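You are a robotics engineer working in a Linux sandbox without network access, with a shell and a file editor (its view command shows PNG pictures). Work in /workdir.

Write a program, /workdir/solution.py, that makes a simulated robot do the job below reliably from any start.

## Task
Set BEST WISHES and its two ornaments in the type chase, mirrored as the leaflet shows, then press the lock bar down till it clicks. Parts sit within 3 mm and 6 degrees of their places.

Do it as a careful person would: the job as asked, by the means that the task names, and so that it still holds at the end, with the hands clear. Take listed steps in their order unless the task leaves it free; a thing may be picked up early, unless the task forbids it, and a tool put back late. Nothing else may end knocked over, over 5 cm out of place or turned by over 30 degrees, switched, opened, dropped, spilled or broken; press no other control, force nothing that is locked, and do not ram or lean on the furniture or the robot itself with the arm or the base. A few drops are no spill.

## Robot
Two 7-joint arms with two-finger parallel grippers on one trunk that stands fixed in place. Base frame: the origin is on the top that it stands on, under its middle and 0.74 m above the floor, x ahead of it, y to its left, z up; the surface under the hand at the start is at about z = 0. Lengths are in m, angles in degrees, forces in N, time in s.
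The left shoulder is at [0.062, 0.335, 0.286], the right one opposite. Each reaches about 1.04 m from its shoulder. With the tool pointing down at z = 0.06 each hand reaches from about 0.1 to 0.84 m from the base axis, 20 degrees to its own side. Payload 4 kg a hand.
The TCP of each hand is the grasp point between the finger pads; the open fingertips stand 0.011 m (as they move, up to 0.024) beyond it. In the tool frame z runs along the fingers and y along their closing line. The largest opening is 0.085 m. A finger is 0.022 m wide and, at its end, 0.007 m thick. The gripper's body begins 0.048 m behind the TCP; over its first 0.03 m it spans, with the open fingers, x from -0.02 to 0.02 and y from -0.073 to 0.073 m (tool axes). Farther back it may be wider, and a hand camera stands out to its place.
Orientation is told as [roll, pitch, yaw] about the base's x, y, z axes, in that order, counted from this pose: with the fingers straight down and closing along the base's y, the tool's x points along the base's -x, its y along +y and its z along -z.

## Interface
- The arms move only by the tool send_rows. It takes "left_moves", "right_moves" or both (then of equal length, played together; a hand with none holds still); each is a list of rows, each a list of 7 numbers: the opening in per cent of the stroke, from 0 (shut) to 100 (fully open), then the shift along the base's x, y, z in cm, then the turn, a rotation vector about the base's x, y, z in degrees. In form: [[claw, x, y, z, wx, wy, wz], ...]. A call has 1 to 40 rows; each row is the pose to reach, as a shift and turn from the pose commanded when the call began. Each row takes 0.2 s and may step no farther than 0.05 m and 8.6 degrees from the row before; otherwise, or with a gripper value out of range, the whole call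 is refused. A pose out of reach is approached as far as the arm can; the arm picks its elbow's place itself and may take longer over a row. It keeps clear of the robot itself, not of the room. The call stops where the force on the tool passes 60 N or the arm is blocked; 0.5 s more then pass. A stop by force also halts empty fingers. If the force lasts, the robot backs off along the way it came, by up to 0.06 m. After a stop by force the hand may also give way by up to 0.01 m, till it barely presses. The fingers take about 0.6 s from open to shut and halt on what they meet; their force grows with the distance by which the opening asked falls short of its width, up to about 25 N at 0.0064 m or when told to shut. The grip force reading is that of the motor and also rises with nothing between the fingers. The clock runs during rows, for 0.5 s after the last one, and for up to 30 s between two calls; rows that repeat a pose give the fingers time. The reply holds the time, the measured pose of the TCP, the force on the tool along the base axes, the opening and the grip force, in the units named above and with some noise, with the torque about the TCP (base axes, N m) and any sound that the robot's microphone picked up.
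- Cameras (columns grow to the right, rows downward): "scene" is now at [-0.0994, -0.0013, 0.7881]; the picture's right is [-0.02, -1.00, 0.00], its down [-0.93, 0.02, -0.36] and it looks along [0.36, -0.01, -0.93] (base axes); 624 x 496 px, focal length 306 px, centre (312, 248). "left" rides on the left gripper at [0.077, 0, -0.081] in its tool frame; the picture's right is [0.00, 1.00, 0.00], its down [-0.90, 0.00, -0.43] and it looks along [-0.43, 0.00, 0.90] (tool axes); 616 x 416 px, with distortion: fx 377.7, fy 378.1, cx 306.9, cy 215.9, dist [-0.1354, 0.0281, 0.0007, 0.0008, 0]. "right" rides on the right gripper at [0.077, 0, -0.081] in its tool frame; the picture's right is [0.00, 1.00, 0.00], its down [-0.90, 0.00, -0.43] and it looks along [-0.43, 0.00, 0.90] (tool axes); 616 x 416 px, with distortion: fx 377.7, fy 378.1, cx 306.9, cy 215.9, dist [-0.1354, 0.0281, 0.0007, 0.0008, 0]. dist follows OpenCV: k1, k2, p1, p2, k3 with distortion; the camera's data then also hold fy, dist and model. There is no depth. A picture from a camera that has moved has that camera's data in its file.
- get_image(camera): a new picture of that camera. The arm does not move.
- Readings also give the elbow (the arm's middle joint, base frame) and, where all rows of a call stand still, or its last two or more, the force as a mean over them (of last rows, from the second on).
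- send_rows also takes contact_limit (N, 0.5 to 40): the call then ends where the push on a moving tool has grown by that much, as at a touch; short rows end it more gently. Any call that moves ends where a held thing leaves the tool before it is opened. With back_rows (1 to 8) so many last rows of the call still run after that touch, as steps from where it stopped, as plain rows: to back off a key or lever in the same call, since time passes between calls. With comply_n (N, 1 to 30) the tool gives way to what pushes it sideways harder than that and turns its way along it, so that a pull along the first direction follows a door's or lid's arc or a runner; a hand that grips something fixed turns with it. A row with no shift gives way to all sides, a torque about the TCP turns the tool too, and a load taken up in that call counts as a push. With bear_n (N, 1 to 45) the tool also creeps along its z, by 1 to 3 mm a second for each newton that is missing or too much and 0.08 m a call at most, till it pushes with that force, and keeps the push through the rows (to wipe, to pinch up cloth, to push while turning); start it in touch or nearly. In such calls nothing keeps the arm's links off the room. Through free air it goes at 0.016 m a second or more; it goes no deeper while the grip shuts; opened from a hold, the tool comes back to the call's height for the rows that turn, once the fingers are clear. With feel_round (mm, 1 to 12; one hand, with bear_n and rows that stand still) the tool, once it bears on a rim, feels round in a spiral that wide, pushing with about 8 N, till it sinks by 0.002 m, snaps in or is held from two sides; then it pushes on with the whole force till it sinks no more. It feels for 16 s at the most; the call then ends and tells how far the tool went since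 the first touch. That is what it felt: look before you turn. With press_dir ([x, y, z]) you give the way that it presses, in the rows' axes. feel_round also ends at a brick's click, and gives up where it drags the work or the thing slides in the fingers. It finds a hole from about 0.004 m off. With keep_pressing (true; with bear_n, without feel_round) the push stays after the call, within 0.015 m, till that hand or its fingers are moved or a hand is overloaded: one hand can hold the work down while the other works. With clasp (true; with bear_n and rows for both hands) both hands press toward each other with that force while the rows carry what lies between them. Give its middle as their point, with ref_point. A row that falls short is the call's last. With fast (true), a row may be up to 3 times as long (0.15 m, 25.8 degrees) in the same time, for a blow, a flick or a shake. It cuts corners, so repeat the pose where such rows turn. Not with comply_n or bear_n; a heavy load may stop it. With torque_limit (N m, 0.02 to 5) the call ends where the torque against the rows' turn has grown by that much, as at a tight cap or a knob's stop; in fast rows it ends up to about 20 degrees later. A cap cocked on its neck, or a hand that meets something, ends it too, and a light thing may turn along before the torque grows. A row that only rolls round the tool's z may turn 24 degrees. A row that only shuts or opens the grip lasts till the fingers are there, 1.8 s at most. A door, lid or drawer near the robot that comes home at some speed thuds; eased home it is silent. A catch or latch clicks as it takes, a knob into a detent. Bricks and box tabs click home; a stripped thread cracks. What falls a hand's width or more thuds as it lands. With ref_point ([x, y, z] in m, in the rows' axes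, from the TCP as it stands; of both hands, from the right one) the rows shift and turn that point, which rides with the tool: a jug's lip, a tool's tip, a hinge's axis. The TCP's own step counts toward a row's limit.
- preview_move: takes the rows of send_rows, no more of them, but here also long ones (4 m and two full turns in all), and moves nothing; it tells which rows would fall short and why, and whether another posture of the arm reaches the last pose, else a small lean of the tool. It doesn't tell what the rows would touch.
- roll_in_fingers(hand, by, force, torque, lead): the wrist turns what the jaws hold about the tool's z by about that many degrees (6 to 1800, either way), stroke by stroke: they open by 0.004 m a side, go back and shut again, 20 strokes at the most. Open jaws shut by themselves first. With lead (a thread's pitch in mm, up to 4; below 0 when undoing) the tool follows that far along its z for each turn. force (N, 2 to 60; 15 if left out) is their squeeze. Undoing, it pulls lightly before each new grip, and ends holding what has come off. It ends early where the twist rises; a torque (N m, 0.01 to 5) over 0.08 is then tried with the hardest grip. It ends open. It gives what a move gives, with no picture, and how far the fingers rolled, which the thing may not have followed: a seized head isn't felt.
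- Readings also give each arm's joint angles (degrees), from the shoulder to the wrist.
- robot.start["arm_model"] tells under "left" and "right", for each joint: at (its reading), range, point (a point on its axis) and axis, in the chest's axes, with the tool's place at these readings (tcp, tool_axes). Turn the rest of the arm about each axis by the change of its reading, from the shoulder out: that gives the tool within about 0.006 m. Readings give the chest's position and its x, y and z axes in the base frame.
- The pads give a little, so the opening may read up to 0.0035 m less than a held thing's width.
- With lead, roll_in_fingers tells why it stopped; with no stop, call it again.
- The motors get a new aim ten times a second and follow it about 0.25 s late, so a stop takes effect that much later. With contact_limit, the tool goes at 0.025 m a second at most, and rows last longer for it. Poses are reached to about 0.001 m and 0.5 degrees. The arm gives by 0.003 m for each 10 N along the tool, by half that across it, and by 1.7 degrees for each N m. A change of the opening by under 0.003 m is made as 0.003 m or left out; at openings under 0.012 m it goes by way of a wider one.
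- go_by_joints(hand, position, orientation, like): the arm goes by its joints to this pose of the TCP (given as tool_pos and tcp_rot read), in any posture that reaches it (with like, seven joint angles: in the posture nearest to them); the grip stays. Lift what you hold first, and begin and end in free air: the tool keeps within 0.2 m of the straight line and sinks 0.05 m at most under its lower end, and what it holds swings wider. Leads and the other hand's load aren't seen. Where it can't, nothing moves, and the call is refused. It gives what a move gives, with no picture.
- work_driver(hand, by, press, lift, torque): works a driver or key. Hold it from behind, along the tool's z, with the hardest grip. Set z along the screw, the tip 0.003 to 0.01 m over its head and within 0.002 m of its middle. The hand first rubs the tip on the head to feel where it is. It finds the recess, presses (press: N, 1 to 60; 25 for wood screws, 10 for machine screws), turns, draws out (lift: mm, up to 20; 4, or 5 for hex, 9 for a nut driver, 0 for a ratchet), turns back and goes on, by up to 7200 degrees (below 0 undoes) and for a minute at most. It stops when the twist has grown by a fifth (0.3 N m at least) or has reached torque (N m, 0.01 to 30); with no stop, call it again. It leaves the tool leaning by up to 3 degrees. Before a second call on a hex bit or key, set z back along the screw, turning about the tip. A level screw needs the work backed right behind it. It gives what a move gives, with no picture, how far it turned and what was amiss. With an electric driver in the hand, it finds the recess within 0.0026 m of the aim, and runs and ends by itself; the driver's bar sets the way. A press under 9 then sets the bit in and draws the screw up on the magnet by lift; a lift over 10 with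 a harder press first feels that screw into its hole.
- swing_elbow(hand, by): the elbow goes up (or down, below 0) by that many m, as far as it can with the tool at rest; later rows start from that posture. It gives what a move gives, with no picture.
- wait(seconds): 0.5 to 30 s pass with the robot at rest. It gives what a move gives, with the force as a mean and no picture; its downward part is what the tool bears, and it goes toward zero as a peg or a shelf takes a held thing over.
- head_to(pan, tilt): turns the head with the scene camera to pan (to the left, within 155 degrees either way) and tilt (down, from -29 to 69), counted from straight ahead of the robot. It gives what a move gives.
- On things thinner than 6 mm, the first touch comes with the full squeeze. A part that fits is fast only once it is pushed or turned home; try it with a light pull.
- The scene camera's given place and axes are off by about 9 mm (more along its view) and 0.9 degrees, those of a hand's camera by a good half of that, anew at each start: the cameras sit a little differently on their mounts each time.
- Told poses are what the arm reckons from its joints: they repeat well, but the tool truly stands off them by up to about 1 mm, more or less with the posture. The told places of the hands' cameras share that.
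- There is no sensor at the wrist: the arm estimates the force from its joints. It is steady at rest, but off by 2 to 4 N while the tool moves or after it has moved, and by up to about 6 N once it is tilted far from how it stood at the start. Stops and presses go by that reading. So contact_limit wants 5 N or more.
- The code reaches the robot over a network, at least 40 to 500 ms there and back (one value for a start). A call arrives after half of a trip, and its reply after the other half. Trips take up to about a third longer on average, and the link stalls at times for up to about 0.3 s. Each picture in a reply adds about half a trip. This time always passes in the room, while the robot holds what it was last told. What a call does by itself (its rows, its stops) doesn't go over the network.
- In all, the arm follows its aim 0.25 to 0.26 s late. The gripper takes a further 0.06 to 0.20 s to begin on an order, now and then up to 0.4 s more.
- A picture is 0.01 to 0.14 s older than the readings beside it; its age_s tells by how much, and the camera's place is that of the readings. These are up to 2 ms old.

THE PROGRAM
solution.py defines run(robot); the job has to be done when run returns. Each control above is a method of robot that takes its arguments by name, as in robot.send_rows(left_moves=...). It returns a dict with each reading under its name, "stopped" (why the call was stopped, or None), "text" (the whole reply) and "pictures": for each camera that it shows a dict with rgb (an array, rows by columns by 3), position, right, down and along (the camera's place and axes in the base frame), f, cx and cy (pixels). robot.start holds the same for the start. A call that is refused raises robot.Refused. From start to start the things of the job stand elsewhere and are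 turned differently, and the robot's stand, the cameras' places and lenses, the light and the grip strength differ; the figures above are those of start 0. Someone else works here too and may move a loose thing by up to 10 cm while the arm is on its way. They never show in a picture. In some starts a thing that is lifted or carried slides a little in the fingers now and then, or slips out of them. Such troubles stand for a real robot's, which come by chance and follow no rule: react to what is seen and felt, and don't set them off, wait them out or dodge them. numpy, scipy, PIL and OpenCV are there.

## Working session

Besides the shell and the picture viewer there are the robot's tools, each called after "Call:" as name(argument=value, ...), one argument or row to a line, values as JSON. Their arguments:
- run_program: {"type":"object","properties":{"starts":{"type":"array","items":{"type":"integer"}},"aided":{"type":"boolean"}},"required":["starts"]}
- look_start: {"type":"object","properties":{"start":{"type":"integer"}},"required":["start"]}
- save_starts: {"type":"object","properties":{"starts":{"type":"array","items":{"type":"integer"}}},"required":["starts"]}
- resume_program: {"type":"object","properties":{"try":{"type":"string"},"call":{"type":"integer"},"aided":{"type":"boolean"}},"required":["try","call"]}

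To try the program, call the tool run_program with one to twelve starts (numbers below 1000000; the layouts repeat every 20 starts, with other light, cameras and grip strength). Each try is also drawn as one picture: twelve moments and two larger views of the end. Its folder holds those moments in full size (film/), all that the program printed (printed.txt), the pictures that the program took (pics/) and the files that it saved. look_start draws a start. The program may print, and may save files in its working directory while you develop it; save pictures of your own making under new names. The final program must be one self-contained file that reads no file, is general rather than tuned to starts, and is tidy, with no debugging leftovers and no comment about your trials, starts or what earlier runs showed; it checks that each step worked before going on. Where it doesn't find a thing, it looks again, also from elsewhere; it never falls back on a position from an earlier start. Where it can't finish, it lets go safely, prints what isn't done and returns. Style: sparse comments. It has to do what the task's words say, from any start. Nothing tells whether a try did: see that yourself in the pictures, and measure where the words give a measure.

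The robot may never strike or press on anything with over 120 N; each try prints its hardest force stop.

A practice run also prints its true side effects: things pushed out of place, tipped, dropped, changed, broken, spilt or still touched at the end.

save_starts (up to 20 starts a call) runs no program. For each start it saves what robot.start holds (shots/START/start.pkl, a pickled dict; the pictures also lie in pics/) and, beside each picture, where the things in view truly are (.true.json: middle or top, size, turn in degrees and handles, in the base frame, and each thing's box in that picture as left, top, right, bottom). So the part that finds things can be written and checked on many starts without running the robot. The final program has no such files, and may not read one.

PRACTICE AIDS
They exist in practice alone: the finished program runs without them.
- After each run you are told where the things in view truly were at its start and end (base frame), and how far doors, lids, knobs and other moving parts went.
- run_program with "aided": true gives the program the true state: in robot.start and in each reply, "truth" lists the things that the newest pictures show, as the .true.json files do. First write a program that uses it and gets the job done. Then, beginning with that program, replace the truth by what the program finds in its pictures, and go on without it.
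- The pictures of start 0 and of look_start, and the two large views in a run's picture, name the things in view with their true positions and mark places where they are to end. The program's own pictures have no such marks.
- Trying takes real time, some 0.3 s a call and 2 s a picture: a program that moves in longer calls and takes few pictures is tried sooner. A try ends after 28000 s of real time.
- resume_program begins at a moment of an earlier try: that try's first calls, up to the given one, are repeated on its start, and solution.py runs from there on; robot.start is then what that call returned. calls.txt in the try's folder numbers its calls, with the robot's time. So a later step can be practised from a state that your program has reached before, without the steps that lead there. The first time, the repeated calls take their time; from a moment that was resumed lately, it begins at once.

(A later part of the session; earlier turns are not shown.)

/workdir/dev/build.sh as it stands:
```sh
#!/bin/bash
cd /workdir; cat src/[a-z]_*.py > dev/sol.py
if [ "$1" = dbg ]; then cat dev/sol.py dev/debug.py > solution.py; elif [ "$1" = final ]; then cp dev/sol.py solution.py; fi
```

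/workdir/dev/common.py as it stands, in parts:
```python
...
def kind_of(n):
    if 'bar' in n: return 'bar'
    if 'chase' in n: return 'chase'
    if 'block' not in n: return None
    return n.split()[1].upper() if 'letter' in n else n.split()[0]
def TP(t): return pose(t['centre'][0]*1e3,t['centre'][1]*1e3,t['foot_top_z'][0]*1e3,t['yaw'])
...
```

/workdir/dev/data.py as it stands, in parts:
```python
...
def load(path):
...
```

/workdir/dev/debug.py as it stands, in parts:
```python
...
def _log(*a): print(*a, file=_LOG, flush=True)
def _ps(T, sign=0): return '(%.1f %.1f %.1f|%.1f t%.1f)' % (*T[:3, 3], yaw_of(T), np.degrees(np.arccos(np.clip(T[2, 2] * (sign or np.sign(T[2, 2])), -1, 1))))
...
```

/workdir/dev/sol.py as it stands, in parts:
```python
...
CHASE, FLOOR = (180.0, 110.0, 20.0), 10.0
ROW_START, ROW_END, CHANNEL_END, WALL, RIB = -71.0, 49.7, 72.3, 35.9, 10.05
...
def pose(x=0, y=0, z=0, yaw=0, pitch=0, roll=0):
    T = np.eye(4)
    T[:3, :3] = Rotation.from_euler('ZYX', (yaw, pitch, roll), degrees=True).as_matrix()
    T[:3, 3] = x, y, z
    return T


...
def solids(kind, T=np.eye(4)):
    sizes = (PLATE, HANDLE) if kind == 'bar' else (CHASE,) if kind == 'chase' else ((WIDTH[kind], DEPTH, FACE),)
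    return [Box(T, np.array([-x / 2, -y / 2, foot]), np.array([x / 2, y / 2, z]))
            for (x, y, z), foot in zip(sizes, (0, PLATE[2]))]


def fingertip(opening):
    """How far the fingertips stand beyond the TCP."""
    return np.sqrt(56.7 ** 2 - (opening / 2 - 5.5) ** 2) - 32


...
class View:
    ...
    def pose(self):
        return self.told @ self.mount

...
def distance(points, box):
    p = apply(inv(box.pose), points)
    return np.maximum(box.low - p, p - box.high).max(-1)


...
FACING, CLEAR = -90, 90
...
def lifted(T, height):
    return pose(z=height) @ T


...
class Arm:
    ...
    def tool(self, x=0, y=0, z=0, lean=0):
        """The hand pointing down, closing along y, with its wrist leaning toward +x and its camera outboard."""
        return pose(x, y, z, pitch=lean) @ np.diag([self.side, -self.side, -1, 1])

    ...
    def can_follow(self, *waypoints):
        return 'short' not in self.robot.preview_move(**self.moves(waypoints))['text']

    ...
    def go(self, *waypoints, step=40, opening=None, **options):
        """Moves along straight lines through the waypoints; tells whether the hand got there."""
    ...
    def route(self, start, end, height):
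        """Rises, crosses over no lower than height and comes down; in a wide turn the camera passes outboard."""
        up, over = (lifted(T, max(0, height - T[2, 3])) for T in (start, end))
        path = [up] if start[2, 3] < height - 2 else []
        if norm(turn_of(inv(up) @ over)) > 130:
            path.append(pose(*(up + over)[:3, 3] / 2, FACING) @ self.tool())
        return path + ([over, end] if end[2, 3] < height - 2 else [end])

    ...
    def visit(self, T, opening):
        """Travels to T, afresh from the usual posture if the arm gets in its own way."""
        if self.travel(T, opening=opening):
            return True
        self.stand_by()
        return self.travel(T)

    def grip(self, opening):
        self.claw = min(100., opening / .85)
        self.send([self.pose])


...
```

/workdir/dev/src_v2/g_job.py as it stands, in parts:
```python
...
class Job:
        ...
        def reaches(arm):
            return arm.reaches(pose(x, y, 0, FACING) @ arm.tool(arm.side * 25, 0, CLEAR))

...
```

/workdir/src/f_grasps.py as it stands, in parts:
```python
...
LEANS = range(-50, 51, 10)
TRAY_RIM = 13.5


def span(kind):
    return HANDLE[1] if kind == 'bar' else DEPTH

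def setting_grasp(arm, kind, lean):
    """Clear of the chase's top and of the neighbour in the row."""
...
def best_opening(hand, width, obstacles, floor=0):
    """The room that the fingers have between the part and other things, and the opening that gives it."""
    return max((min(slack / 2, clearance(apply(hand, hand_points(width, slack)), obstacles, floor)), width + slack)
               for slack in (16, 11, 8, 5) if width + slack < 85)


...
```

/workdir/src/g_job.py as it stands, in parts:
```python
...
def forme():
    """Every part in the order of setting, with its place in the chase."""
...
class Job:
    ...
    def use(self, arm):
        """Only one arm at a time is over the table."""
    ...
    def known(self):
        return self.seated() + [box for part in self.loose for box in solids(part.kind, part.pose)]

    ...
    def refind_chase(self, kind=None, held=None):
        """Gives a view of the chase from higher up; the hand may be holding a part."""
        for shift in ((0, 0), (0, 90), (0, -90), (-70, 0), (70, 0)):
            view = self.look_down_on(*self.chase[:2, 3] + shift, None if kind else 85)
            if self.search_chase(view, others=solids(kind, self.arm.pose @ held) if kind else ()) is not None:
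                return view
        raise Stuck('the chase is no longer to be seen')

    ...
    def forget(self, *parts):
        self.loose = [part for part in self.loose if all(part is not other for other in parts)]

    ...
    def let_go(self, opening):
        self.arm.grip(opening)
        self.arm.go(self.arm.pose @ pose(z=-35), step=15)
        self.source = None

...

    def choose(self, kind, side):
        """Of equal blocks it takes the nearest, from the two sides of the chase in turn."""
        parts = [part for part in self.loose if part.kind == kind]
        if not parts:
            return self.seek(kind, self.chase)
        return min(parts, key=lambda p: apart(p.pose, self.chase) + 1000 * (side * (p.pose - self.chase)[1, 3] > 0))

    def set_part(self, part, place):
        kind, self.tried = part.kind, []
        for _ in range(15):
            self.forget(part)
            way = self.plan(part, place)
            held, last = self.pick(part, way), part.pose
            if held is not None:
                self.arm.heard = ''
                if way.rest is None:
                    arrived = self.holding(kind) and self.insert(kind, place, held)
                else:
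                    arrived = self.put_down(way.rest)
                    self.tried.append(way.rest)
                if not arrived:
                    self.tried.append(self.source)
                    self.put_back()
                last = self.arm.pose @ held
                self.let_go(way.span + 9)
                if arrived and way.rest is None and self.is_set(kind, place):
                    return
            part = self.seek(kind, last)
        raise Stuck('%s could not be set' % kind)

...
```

View /workdir/runs/021_start73530/film.png

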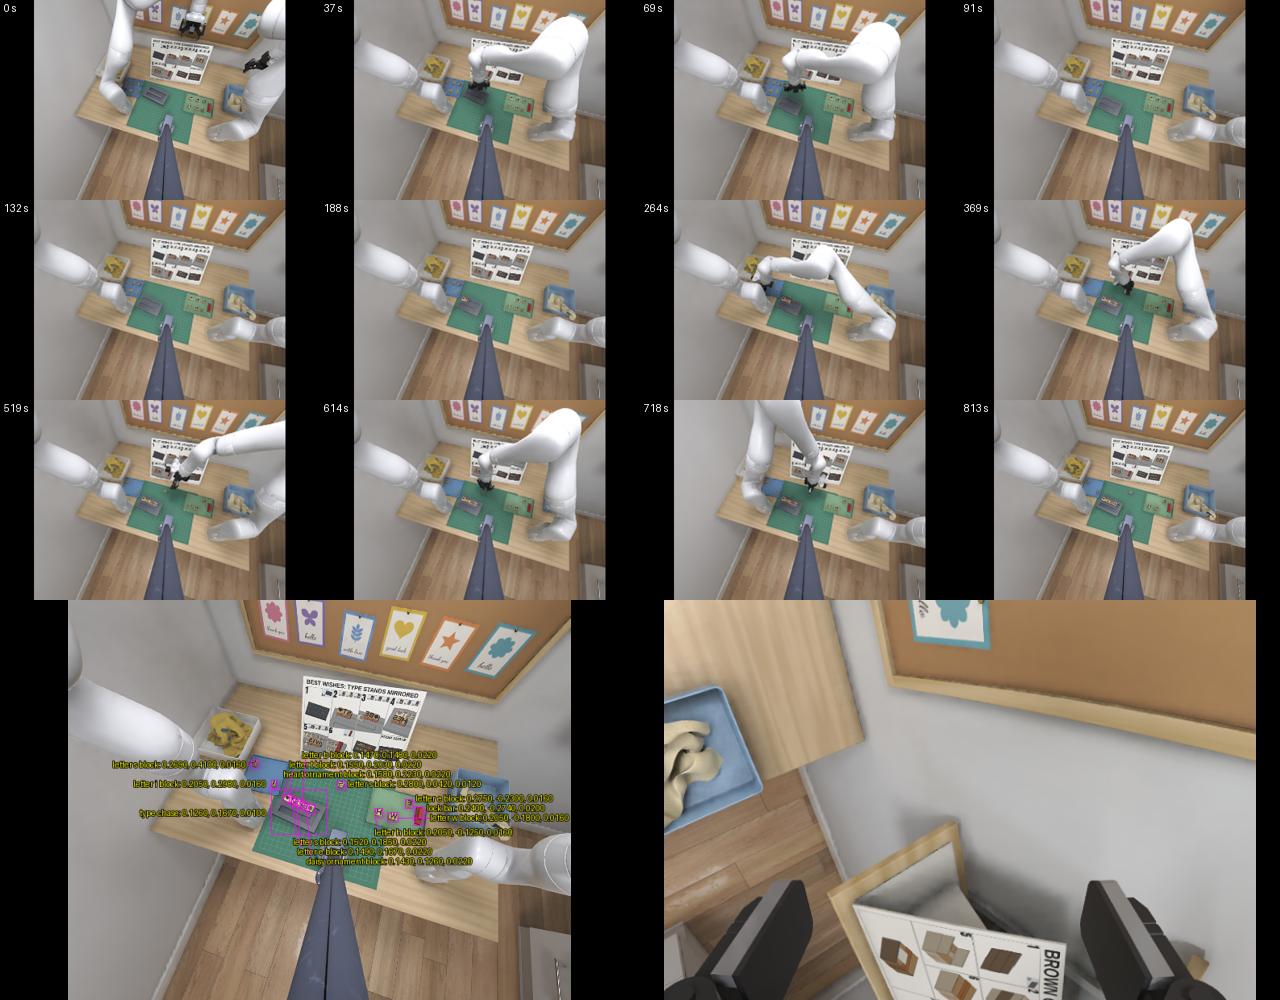

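```bash
cd /workdir; cp solution.py dev/final_v1.py; cp -r src dev/src_v4; ls runs/021_start73530/pics | wc -l; ls runs/021_start73530/pics | tr '\n' ' ' | cut -c1-600; echo; awk '{printf "%s:%s:%s ", $1,int($2),substr($4,1,3)}' runs/021_start73530/calls.txt | cut -c1-3500
```

```text
176
000_left.json 000_left.png 000_right.json 000_right.png 000_scene.json 000_scene.png 007_scene.json 007_scene.png 011_right.json 011_right.png 013_right.json 013_right.png 016_right.json 016_right.png 018_right.json 018_right.png 021_right.json 021_right.png 023_right.json 023_right.png 026_right.json 026_right.png 031_scene.json 031_scene.png 035_right.json 035_right.png 037_right.json 037_right.png 039_right.json 039_right.png 042_right.json 042_right.png 045_right.json 045_right.png 047_right.json 047_right.png 050_right.json 050_right.png 052_right.json 052_right.png 055_right.json 055_rig

1:2:sen 2:4:go_ 3:6:sen 4:18:go_ 5:19:get 6:23:go_ 7:25:sen 8:25:get 9:28:sen 10:28:get 11:30:sen 12:30:get 13:34:sen 14:35:get 15:37:sen 16:37:get 17:40:sen 18:40:get 19:42:sen 20:42:get 21:44:sen 22:46:go_ 23:50:go_ 24:50:get 25:55:go_ 26:57:sen 27:57:get 28:59:sen 29:60:get 30:62:sen 31:62:get 32:66:sen 33:66:get 34:68:sen 35:69:get 36:72:sen 37:72:get 38:73:sen 39:74:get 40:76:sen 41:76:get 42:79:sen 43:79:get 44:82:sen 45:82:get 46:84:sen 47:86:go_ 48:90:go_ 49:94:go_ 50:97:sen 51:97:get 52:99:sen 53:100:get 54:102:sen 55:102:get 56:106:sen 57:106:get 58:108:sen 59:109:get 60:112:sen 61:112:get 62:114:sen 63:114:get 64:117:sen 65:117:get 66:120:sen 67:120:get 68:123:sen 69:123:get 70:125:sen 71:127:go_ 72:131:go_ 73:135:go_ 74:136:pre 75:138:sen 76:138:get 77:140:sen 78:142:sen 79:143:sen 80:145:sen 81:149:sen 82:149:get 83:150:sen 84:151:get 85:154:sen 86:155:sen 87:157:sen 88:158:sen 89:158:get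 90:159:pre 91:161:sen 92:161:get 93:163:sen 94:165:sen 95:166:sen 96:168:sen 97:170:sen 98:171:get 99:172:sen 100:172:get 101:175:sen 102:177:sen 103:178:sen 104:180:sen 105:180:get 106:181:sen 107:184:go_ 108:188:go_ 109:192:go_ 110:192:pre 111:195:sen 112:195:get 113:196:sen 114:198:sen 115:200:sen 116:201:sen 117:206:sen 118:206:get 119:207:sen 120:208:get 121:211:sen 122:213:sen 123:214:sen 124:215:sen 125:216:get 126:217:sen 127:221:go_ 128:225:go_ 129:229:go_ 130:229:pre 131:231:sen 132:232:get 133:233:sen 134:235:sen 135:237:sen 136:238:sen 137:241:sen 138:241:get 139:242:sen 140:243:get 141:246:sen 142:248:sen 143:249:sen 144:251:sen 145:251:get 146:251:pre 147:254:pre 148:254:pre 149:254:pre 150:254:pre 151:255:pre 152:255:pre 153:255:pre 154:255:pre 155:256:pre 156:256:pre 157:256:pre 158:257:pre 159:259:sen 160:260:get 161:261:sen 162:263:sen 163:265:sen 164:267:sen 165:271:sen 166:273:sen 167:274:sen 168:276:sen 169:278:sen 170:278:get 171:283:pre 172:285:sen 173:285:get 174:287:sen 175:289:sen 176:290:sen 177:292:sen 178:294:sen 179:295:get 180:296:sen 181:296:get 182:299:sen 183:301:sen 184:302:sen 185:304:sen 186:304:get 187:304:pre 188:308:sen 189:308:get 190:309:sen 191:311:sen 192:313:sen 193:314:sen 194:318:sen 195:318:get 196:320:sen 197:320:get 198:323:sen 199:325:sen 200:326:sen 201:327:sen 202:328:get 203:331:pre 204:333:sen 205:334:get 206:335:sen 207:337:sen 208:338:sen 209:340:sen 210:345:sen 211:347:sen 212:349:sen 213:350:sen 214:352:sen 215:352:get 216:363:pre 217:365:sen 218:365:get 219:367:sen 220:369:sen 221:370:sen 222:372:sen 223:374:sen 224:376:sen 225:378:sen 226:379:sen 227:382:sen 228:382:get 229:392:pre 230:396:sen 231:396:get 232:398:sen 233:400:sen 234:401:sen 235:403:sen 236:405:sen 237:407:sen 238:409:sen 239:410:sen 240:413:sen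 241:414:get 242:424:pre 243:428:sen 244:429:get 245:430:sen 246:432:sen 247:434:sen 248:436:sen 249:438:sen 250:440:sen 251:441:sen 252:443:sen 253:446:sen 254:446:get 255:457:pre 256:461:sen 257:461:get 258:463:sen 259:465:sen 260:466:sen 261:468:sen 262:471:sen 263:472:sen 264:474:sen 265:475:sen 266:479:sen 267:479:get 268:489:pre 269:491:sen 270:492:get 271:493:sen 272:495:sen 273:496:sen 274:498:sen 275:501:sen 276:503:sen 277:504:sen 278:505:sen 279:507:sen 280:508:get 281:518:pre 282:521:sen 283:521:get 284:522:sen 285:524:sen 286:526:sen 287:528:sen 288:529:sen 289:531:sen 290:533:sen 291:534:sen 292:537:sen 293:537:get 294:548:pre 295:550:sen 296:550:get 297:551:sen 298:553:sen 299:555:sen 300:557:sen 301:559:sen 302:561:sen 303:562:sen 304:564:sen 305:565:sen 306
```

```bash
cd /workdir; grep -nE "TRUTH type chase|^PICK|^REFIND|^CALIB" runs/013_start17/log.txt | cut -c1-110 | head -8; grep -l "TRUTH type chase" runs/*/log.txt; python - <<'E'
p='src/g_job.py'; s=open(p).read()
def rep(a,b):
    global s
    assert s.count(a)==1,(a,s.count(a))
    s=s.replace(a,b)
rep('''    def choose(self, kind, side):
''','''    def within_reach(self, chase, margin):
        """Whether the empty places can be reached, also if they were nearer to the robot by margin."""
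        def reached(kind, T):
            return T[0, 3] > 135 and any(arm.reaches(T @ setting_grasp(arm, kind, lean))
                                         for arm, lean in product(self.arms, (0, -10, 10, -20, 20)))

        return all(reached(kind, pose(x) @ chase @ place)
                   for x in (-margin, 0) for kind, place in forme()[len(self.done):])

    def better_stand(self):
        """The nearest handy pose to which the chase can slide without meeting a tray or a part."""
        def room(shift):
            return distance(things, *solids('chase', pose(*shift) @ self.chase)).min()

        things = [(x, y, FLOOR) for x, y in self.homes + [part.pose[:2, 3] for part in self.loose]]
        for shift in sorted(np.array(list(product(range(-120, 121, 10), repeat=2))), key=norm):
            if min(room(shift * k / 4) for k in range(1, 5)) >= min(45, room((0, 0))):
                if self.within_reach(pose(*shift) @ self.chase, 40):
                    return pose(*shift) @ self.chase

    def slide_chase(self, goal):
        """Draws the chase along the table by one of its walls."""
        for wall, arm in product(WALLS, sorted(self.arms, key=lambda arm: arm is not self.arm)):
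            G = wall @ arm.tool(z=FLOOR + 3 + fingertip(WALL_WIDTH))
            start, end = self.chase @ G, goal @ G
            room, opening = best_opening(start, WALL_WIDTH, self.known())
            if room > 3 and arm.reaches(start) and arm.reaches(end):
                self.use(arm)
                if arm.can_follow(*arm.route(arm.pose, start, CLEAR), end) and arm.visit(lifted(start, 30), opening):
                    if arm.go(start, step=4, contact_limit=8):
                        arm.grip(0)
                        if abs(arm.opening - WALL_WIDTH) < 4:
                            arm.go(end, step=5, contact_limit=20)
                            self.chase = pose(*(arm.pose - start)[:2, 3]) @ self.chase
                    self.let_go(opening)
                    return self.refind_chase()

    def keep_chase_in_reach(self):
        for _ in range(3):
            goal = None if self.within_reach(self.chase, 12) else self.better_stand()
            if goal is not None:
                self.slide_chase(goal)

    def choose(self, kind, side):
''')
rep('''        for _ in range(15):
            self.forget(part)
''','''        for _ in range(15):
            self.keep_chase_in_reach()
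            self.forget(part)
''')
open(p,'w').write(s)
p='src/f_grasps.py'; s=open(p).read()
rep('''TRAY_RIM = 13.5
''','''TRAY_RIM = 13.5
WALL_WIDTH = CHASE[1] / 2 - WALL
WALLS = ([pose(x, y) for x in (0, 30) for y in (WALL + WALL_WIDTH / 2, 0, -WALL - WALL_WIDTH / 2)]
         + [pose(CHANNEL_END + WALL_WIDTH / 2, 20, 0, yaw) for yaw in (90, -90)])
''')
open(p,'w').write(s)
p='dev/debug.py'; s=open(p).read()
s+='''
_sl = Job.slide_chase
def _slc(self, goal):
    _log('SLIDE', _ps(self.chase), '->', _ps(goal)); r = _sl(self, goal); _log('SLID', self.arm.name, _ps(self.chase)); return r
Job.slide_chase = _slc
'''
open(p,'w').write(s)
E
dev/build.sh dbg; awk 'length>120' src/*.py; cat > dev/t21.py <<'E'
from common import *
import json,glob
class R: pass
for s in range(20):
    r=R(); r.start=pickle.load(open(f'/workdir/shots/{s}/start.pkl','rb'))
    tr=json.load(open(f'/workdir/shots/{s}/pics/000_scene.true.json'))
    tr=tr if isinstance(tr,list) else tr.get('things',tr)
    j=Job(r); c=[t for t in tr if 'chase' in t['name']]
    if not c: print(s,'no chase'); continue
    j.chase=TP(c[0]); j.homes=[TP(t)[:2,3] for t in tr if kind_of(t['name']) not in (None,'chase')]
    m=max(m for m in range(0,120,2) if j.within_reach(j.chase,m))
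    out=[]
    T0=j.chase
    for d in ((-100,0),(-70,-70),(-80,50)):
        j.chase=pose(*d)@T0; t=time.time(); g=None if j.within_reach(j.chase,12) else j.better_stand()
        out.append('%s %.1fs'%(None if g is None else (g-j.chase)[:2,3],time.time()-t))
    print(s,T0[:2,3],len(j.homes),'margin',m,*out,sep=' | ')
E
python dev/t21.py
```

```text
18:   TRUTH type chase [294. 123.  10.] foot 0.0 yaw -94.0 tilt 0
38:CALIBRATE ('right', array([ 0.4, -1.3,  0.4]), array([0.1, 0.1, 0.2]), array([-1.2, -1.6, -0.6]), '(291.5 1
64:CALIBRATE ('left', array([-0.9,  7.5,  8.4]), array([-0.3,  0.4, -0.2]), array([0.3, 0.8, 0.1]), '(292.8 12
75:PICK heart(274.4 -125.1 3.4|-90.2 t0.0)
105:PICK T(203.4 354.8 4.6|-90.0 t0.0)
134:PICK T(260.7 236.7 9.1|62.9 t90.0)
162:PICK T(230.3 -29.7 9.5|56.4 t90.0)
180:PICK T(180.9 187.8 2.2|-90.1 t0.0)
runs/013_start17/log.txt
0 | [217. 145.] | 13 | margin | 54 | [90.  0.] 0.1s | [60.  0.] 0.1s | [ 70. -40.] 0.1s
1 | [270. 102.] | 13 | margin | 104 | [40.  0.] 0.0s | None 0.0s | None 0.0s
2 | [233.  49.] | 13 | margin | 66 | [80.  0.] 0.1s | [50.  0.] 0.1s | [ 60. -20.] 0.1s
3 | [233.  84.] | 13 | margin | 48 | [100.   0.] 0.1s | [70.  0.] 0.1s | None 0.2s
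4 | [255.  99.] | 13 | margin | 92 | [50.  0.] 0.0s | None 0.0s | None 0.0s
5 | [226. 163.] | 13 | margin | 42 | [ 80. -20.] 0.1s | [50.  0.] 0.1s | [ 60. -70.] 0.1s
6 | [293.  94.] | 13 | margin | 118 | None 0.0s | None 0.0s | None 0.0s
7 | [242. 158.] | 13 | margin | 76 | [ 60. -10.] 0.1s | [30.  0.] 0.0s | [ 60. -10.] 0.1s
8 | [205. 155.] | 13 | margin | 42 | [100.   0.] 0.1s | [70.  0.] 0.1s | [ 90. -20.] 0.1s
9 | [205. 151.] | 13 | margin | 28 | [120. -10.] 0.2s | [90.  0.] 0.1s | None 0.2s
10 | [224. 146.] | 13 | margin | 60 | [80.  0.] 0.1s | [50.  0.] 0.1s | [ 60. -30.] 0.1s
11 | [268.  90.] | 13 | margin | 100 | [40.  0.] 0.0s | None 0.0s | None 0.0s
12 | [237. 151.] | 13 | margin | 74 | [70.  0.] 0.1s | [40.  0.] 0.0s | [ 60. -20.] 0.1s
13 | [212. 103.] | 13 | margin | 48 | [100.   0.] 0.1s | [70.  0.] 0.1s | [ 80. -80.] 0.1s
14 | [227. 138.] | 13 | margin | 66 | [80.  0.] 0.1s | [50.  0.] 0.1s | [ 60. -40.] 0.1s
15 | [220. 146.] | 13 | margin | 56 | [90.  0.] 0.1s | [60.  0.] 0.1s | [ 70. -30.] 0.1s
16 | [263.  99.] | 13 | margin | 104 | [40.  0.] 0.0s | None 0.0s | [ 20. -10.] 0.0s
17 | [242. 146.] | 13 | margin | 78 | [ 60. -10.] 0.1s | [30.  0.] 0.0s | [ 60. -20.] 0.1s
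18 | [263. 110.] | 13 | margin | 102 | [40.  0.] 0.0s | None 0.0s | None 0.0s
19 | [297. 114.] | 13 | margin | 118 | None 0.0s | None 0.0s | None 0.0s
```

```bash
cd /workdir; python - <<'E'
p='src/g_job.py'; s=open(p).read()
a='''        for shift in sorted(np.array(list(product(range(-120, 121, 10), repeat=2))), key=norm):
            if min(room(shift * k / 4) for k in range(1, 5)) >= min(45, room((0, 0))):
                if self.within_reach(pose(*shift) @ self.chase, 40):
'''
b='''        shifts = sorted(np.array(list(product(range(-120, 121, 10), repeat=2))), key=norm)
        for margin, shift in product((40, 20), shifts):
            if min(room(shift * k / 4) for k in range(1, 5)) >= min(45, room((0, 0))):
                if self.within_reach(pose(*shift) @ self.chase, margin):
'''
assert a in s
open(p,'w').write(s.replace(a,b))
E
dev/build.sh dbg; python dev/t21.py | sed -n '4p;10p'
```

```text
3 | [233.  84.] | 13 | margin | 48 | [100.   0.] 0.1s | [70.  0.] 0.1s | [  60. -100.] 0.3s
9 | [205. 151.] | 13 | margin | 28 | [120. -10.] 0.2s | [90.  0.] 0.1s | None 0.4s
```

Call:
resume_program(
  try="021_start73530",
  call=23,
  aided=true,
)

```text
start 73530: the program ran to its end; ended at 562 s after 325 calls; force stops 0; side effects: none; picture: runs/022_start73530/film.png
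truly, at the start (base frame, m): type chase middle [0.224, 0.145, 0.01], turned -101.0 degrees; heart ornament block middle [0.275, -0.125, 0.016], turned -90.0 degrees; letter t block middle [0.202, 0.352, 0.016], turned -87.0 degrees; letter s block middle [0.205, -0.23, 0.016], turned -90.0 degrees; letter e block middle [0.275, 0.302, 0.016], turned -87.0 degrees; letter b block middle [0.199, 0.406, 0.016], turned -87.0 degrees; daisy ornament block middle [0.275, -0.18, 0.016], turned -90.0 degrees; letter s block middle [0.272, 0.356, 0.016], turned -87.0 degrees; letter e block middle [0.275, -0.23, 0.016], turned -90.0 degrees; letter h block middle [0.205, -0.125, 0.016], turned -90.0 degrees; letter s block middle [0.269, 0.41, 0.016], turned -87.0 degrees; letter i block middle [0.205, 0.298, 0.016], turned -87.0 degrees; letter w block middle [0.205, -0.18, 0.016], turned -90.0 degrees; lock bar middle [0.24, -0.274, 0.02], turned -90.0 degrees; type leaflet middle [0.491, 0.047, 0.133], turned -83.0 degrees; linen tub middle [0.35, -0.47, 0.035], turned -90.0 degrees
truly, at the end (base frame, m): type chase middle [0.184, 0.157, 0.01], turned -96.0 degrees; heart ornament block middle [0.212, 0.214, 0.022], turned -96.0 degrees; letter t block middle [0.211, 0.194, 0.022], turned -96.0 degrees; letter s block middle [0.209, 0.176, 0.022], turned -95.0 degrees; letter e block middle [0.207, 0.158, 0.022], turned -95.0 degrees; letter b block middle [0.205, 0.139, 0.022], turned -95.0 degrees; daisy ornament block middle [0.203, 0.117, 0.022], turned -95.0 degrees; letter s block middle [0.167, 0.22, 0.022], turned -96.0 degrees; letter e block middle [0.165, 0.202, 0.022], turned -96.0 degrees; letter h block middle [0.163, 0.182, 0.022], turned -96.0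 degrees; letter s block middle [0.161, 0.162, 0.022], turned -96.0 degrees; letter i block middle [0.159, 0.146, 0.022], turned -96.0 degrees; letter w block middle [0.158, 0.125, 0.022], turned -96.0 degrees; lock bar middle [0.178, 0.096, 0.026], turned -96.0 degrees
The forme is set and the bar has clicked.
```

```bash
cd /workdir; grep -E "SLID|ROUNDABOUT|PREVIEW|stopped|SEEK" runs/022_start73530/log.txt | head -40; wc -l src/*.py; ls runs | tail -5
```

```text
SLIDE (126.3 167.1 0.0|-98.7 t0.0) -> (206.3 157.1 0.0|-98.7 t0.0)
   151 slide_chase<keep_chase_in_reach<set_part (181.8 159.3 37.8|81.6 t0.6) n18 e [-69.4   9.1   0.3] F [2.2 2.5 0.5] w18.8 ['stopped in row 6 (right hand): the force on the tool changed by as much as was asked; the commanded pose now l']
SLID right (135.6 164.6 0.0|-98.1 t0.0)
SLIDE (135.6 164.6 0.0|-98.1 t0.0) -> (205.6 154.6 0.0|-98.1 t0.0)
   165 slide_chase<keep_chase_in_reach<set_part (202.6 155.0 37.8|82.2 t0.4) n15 e [-47.9   6.7   0.3] F [ 6.9  1.8 -0.8] w18.8 ['stopped in row 8 (right hand): the force on the tool changed by as much as was asked; the commanded pose now l']
SLID right (156.8 160.9 0.0|-97.5 t0.0)
SLIDE (156.8 160.9 0.0|-97.5 t0.0) -> (206.8 160.9 0.0|-97.5 t0.0)
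   179 slide_chase<keep_chase_in_reach<set_part (206.9 155.0 37.9|83.0 t0.6) n11 e [-45.    0.    0.4] F [3.7 1.8 0.8] w18.8 ['stopped in row 5 (right hand): the force on the tool changed by as much as was asked; the commanded pose now l']
SLID right (160.8 160.6 0.0|-96.6 t0.0)
SLIDE (161.2 160.7 0.0|-96.6 t0.0) -> (211.2 160.7 0.0|-96.6 t0.0)
   215 slide_chase<keep_chase_in_reach<set_part (214.8 156.5 37.2|83.8 t0.4) n11 e [-41.5   1.   -0.3] F [ 4.4  3.9 -0.5] w18.8 ['stopped in row 6 (right hand): the force on the tool changed by as much as was asked; the commanded pose now l']
SLID right (168.6 160.2 0.0|-95.7 t0.0)
SLIDE (168.6 160.2 0.0|-95.7 t0.0) -> (208.6 150.2 0.0|-95.7 t0.0)
   229 slide_chase<keep_chase_in_reach<set_part (228.1 152.9 38.4|84.3 t0.6) n10 e [-25.7   7.3   0.9] F [3.7 2.2 0.8] w18.8 ['stopped in row 7 (right hand): the force on the tool changed by as much as was asked; the commanded pose now l']
SLID right (182.2 156.4 0.0|-95.4 t0.0)
   286 insert<set_part (207.6 162.1 47.5|-95.4 t9.8) n10 e [ 0.  -0.1  1.3] F [-0.7  0.5 -1.6] w24.8 ['stopped in row 10 (left hand): the force on the tool changed by as much as was asked; the commanded pose now l']
   517 insert<set_part (156.8 116.2 46.4|-95.9 t4.3) n9 e [ 0.1 -0.8  0.7] F [-1.1 -1.1 -0.9] w24.8 ['stopped in row 9 (left hand): the force on the tool changed by as much as was asked; the commanded pose now li']
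   542 insert<set_part (178.0 94.5 48.8|-95.3 t0.9) n9 e [ 0.4 -0.4  1.5] F [-1.7  0.9 -0.6] w40.0 ['stopped in row 9 (left hand): the force on the tool changed by as much as was asked; the commanded pose now li']
   25 src/a_head.py
   19 src/b_glyphs.py
  358 src/c_vision.py
  142 src/d_strays.py
  137 src/e_arm.py
   87 src/f_grasps.py
  519 src/g_job.py
 1287 total
021_start73536
021_start73537
021_start73538
021_start73539
022_start73530
```

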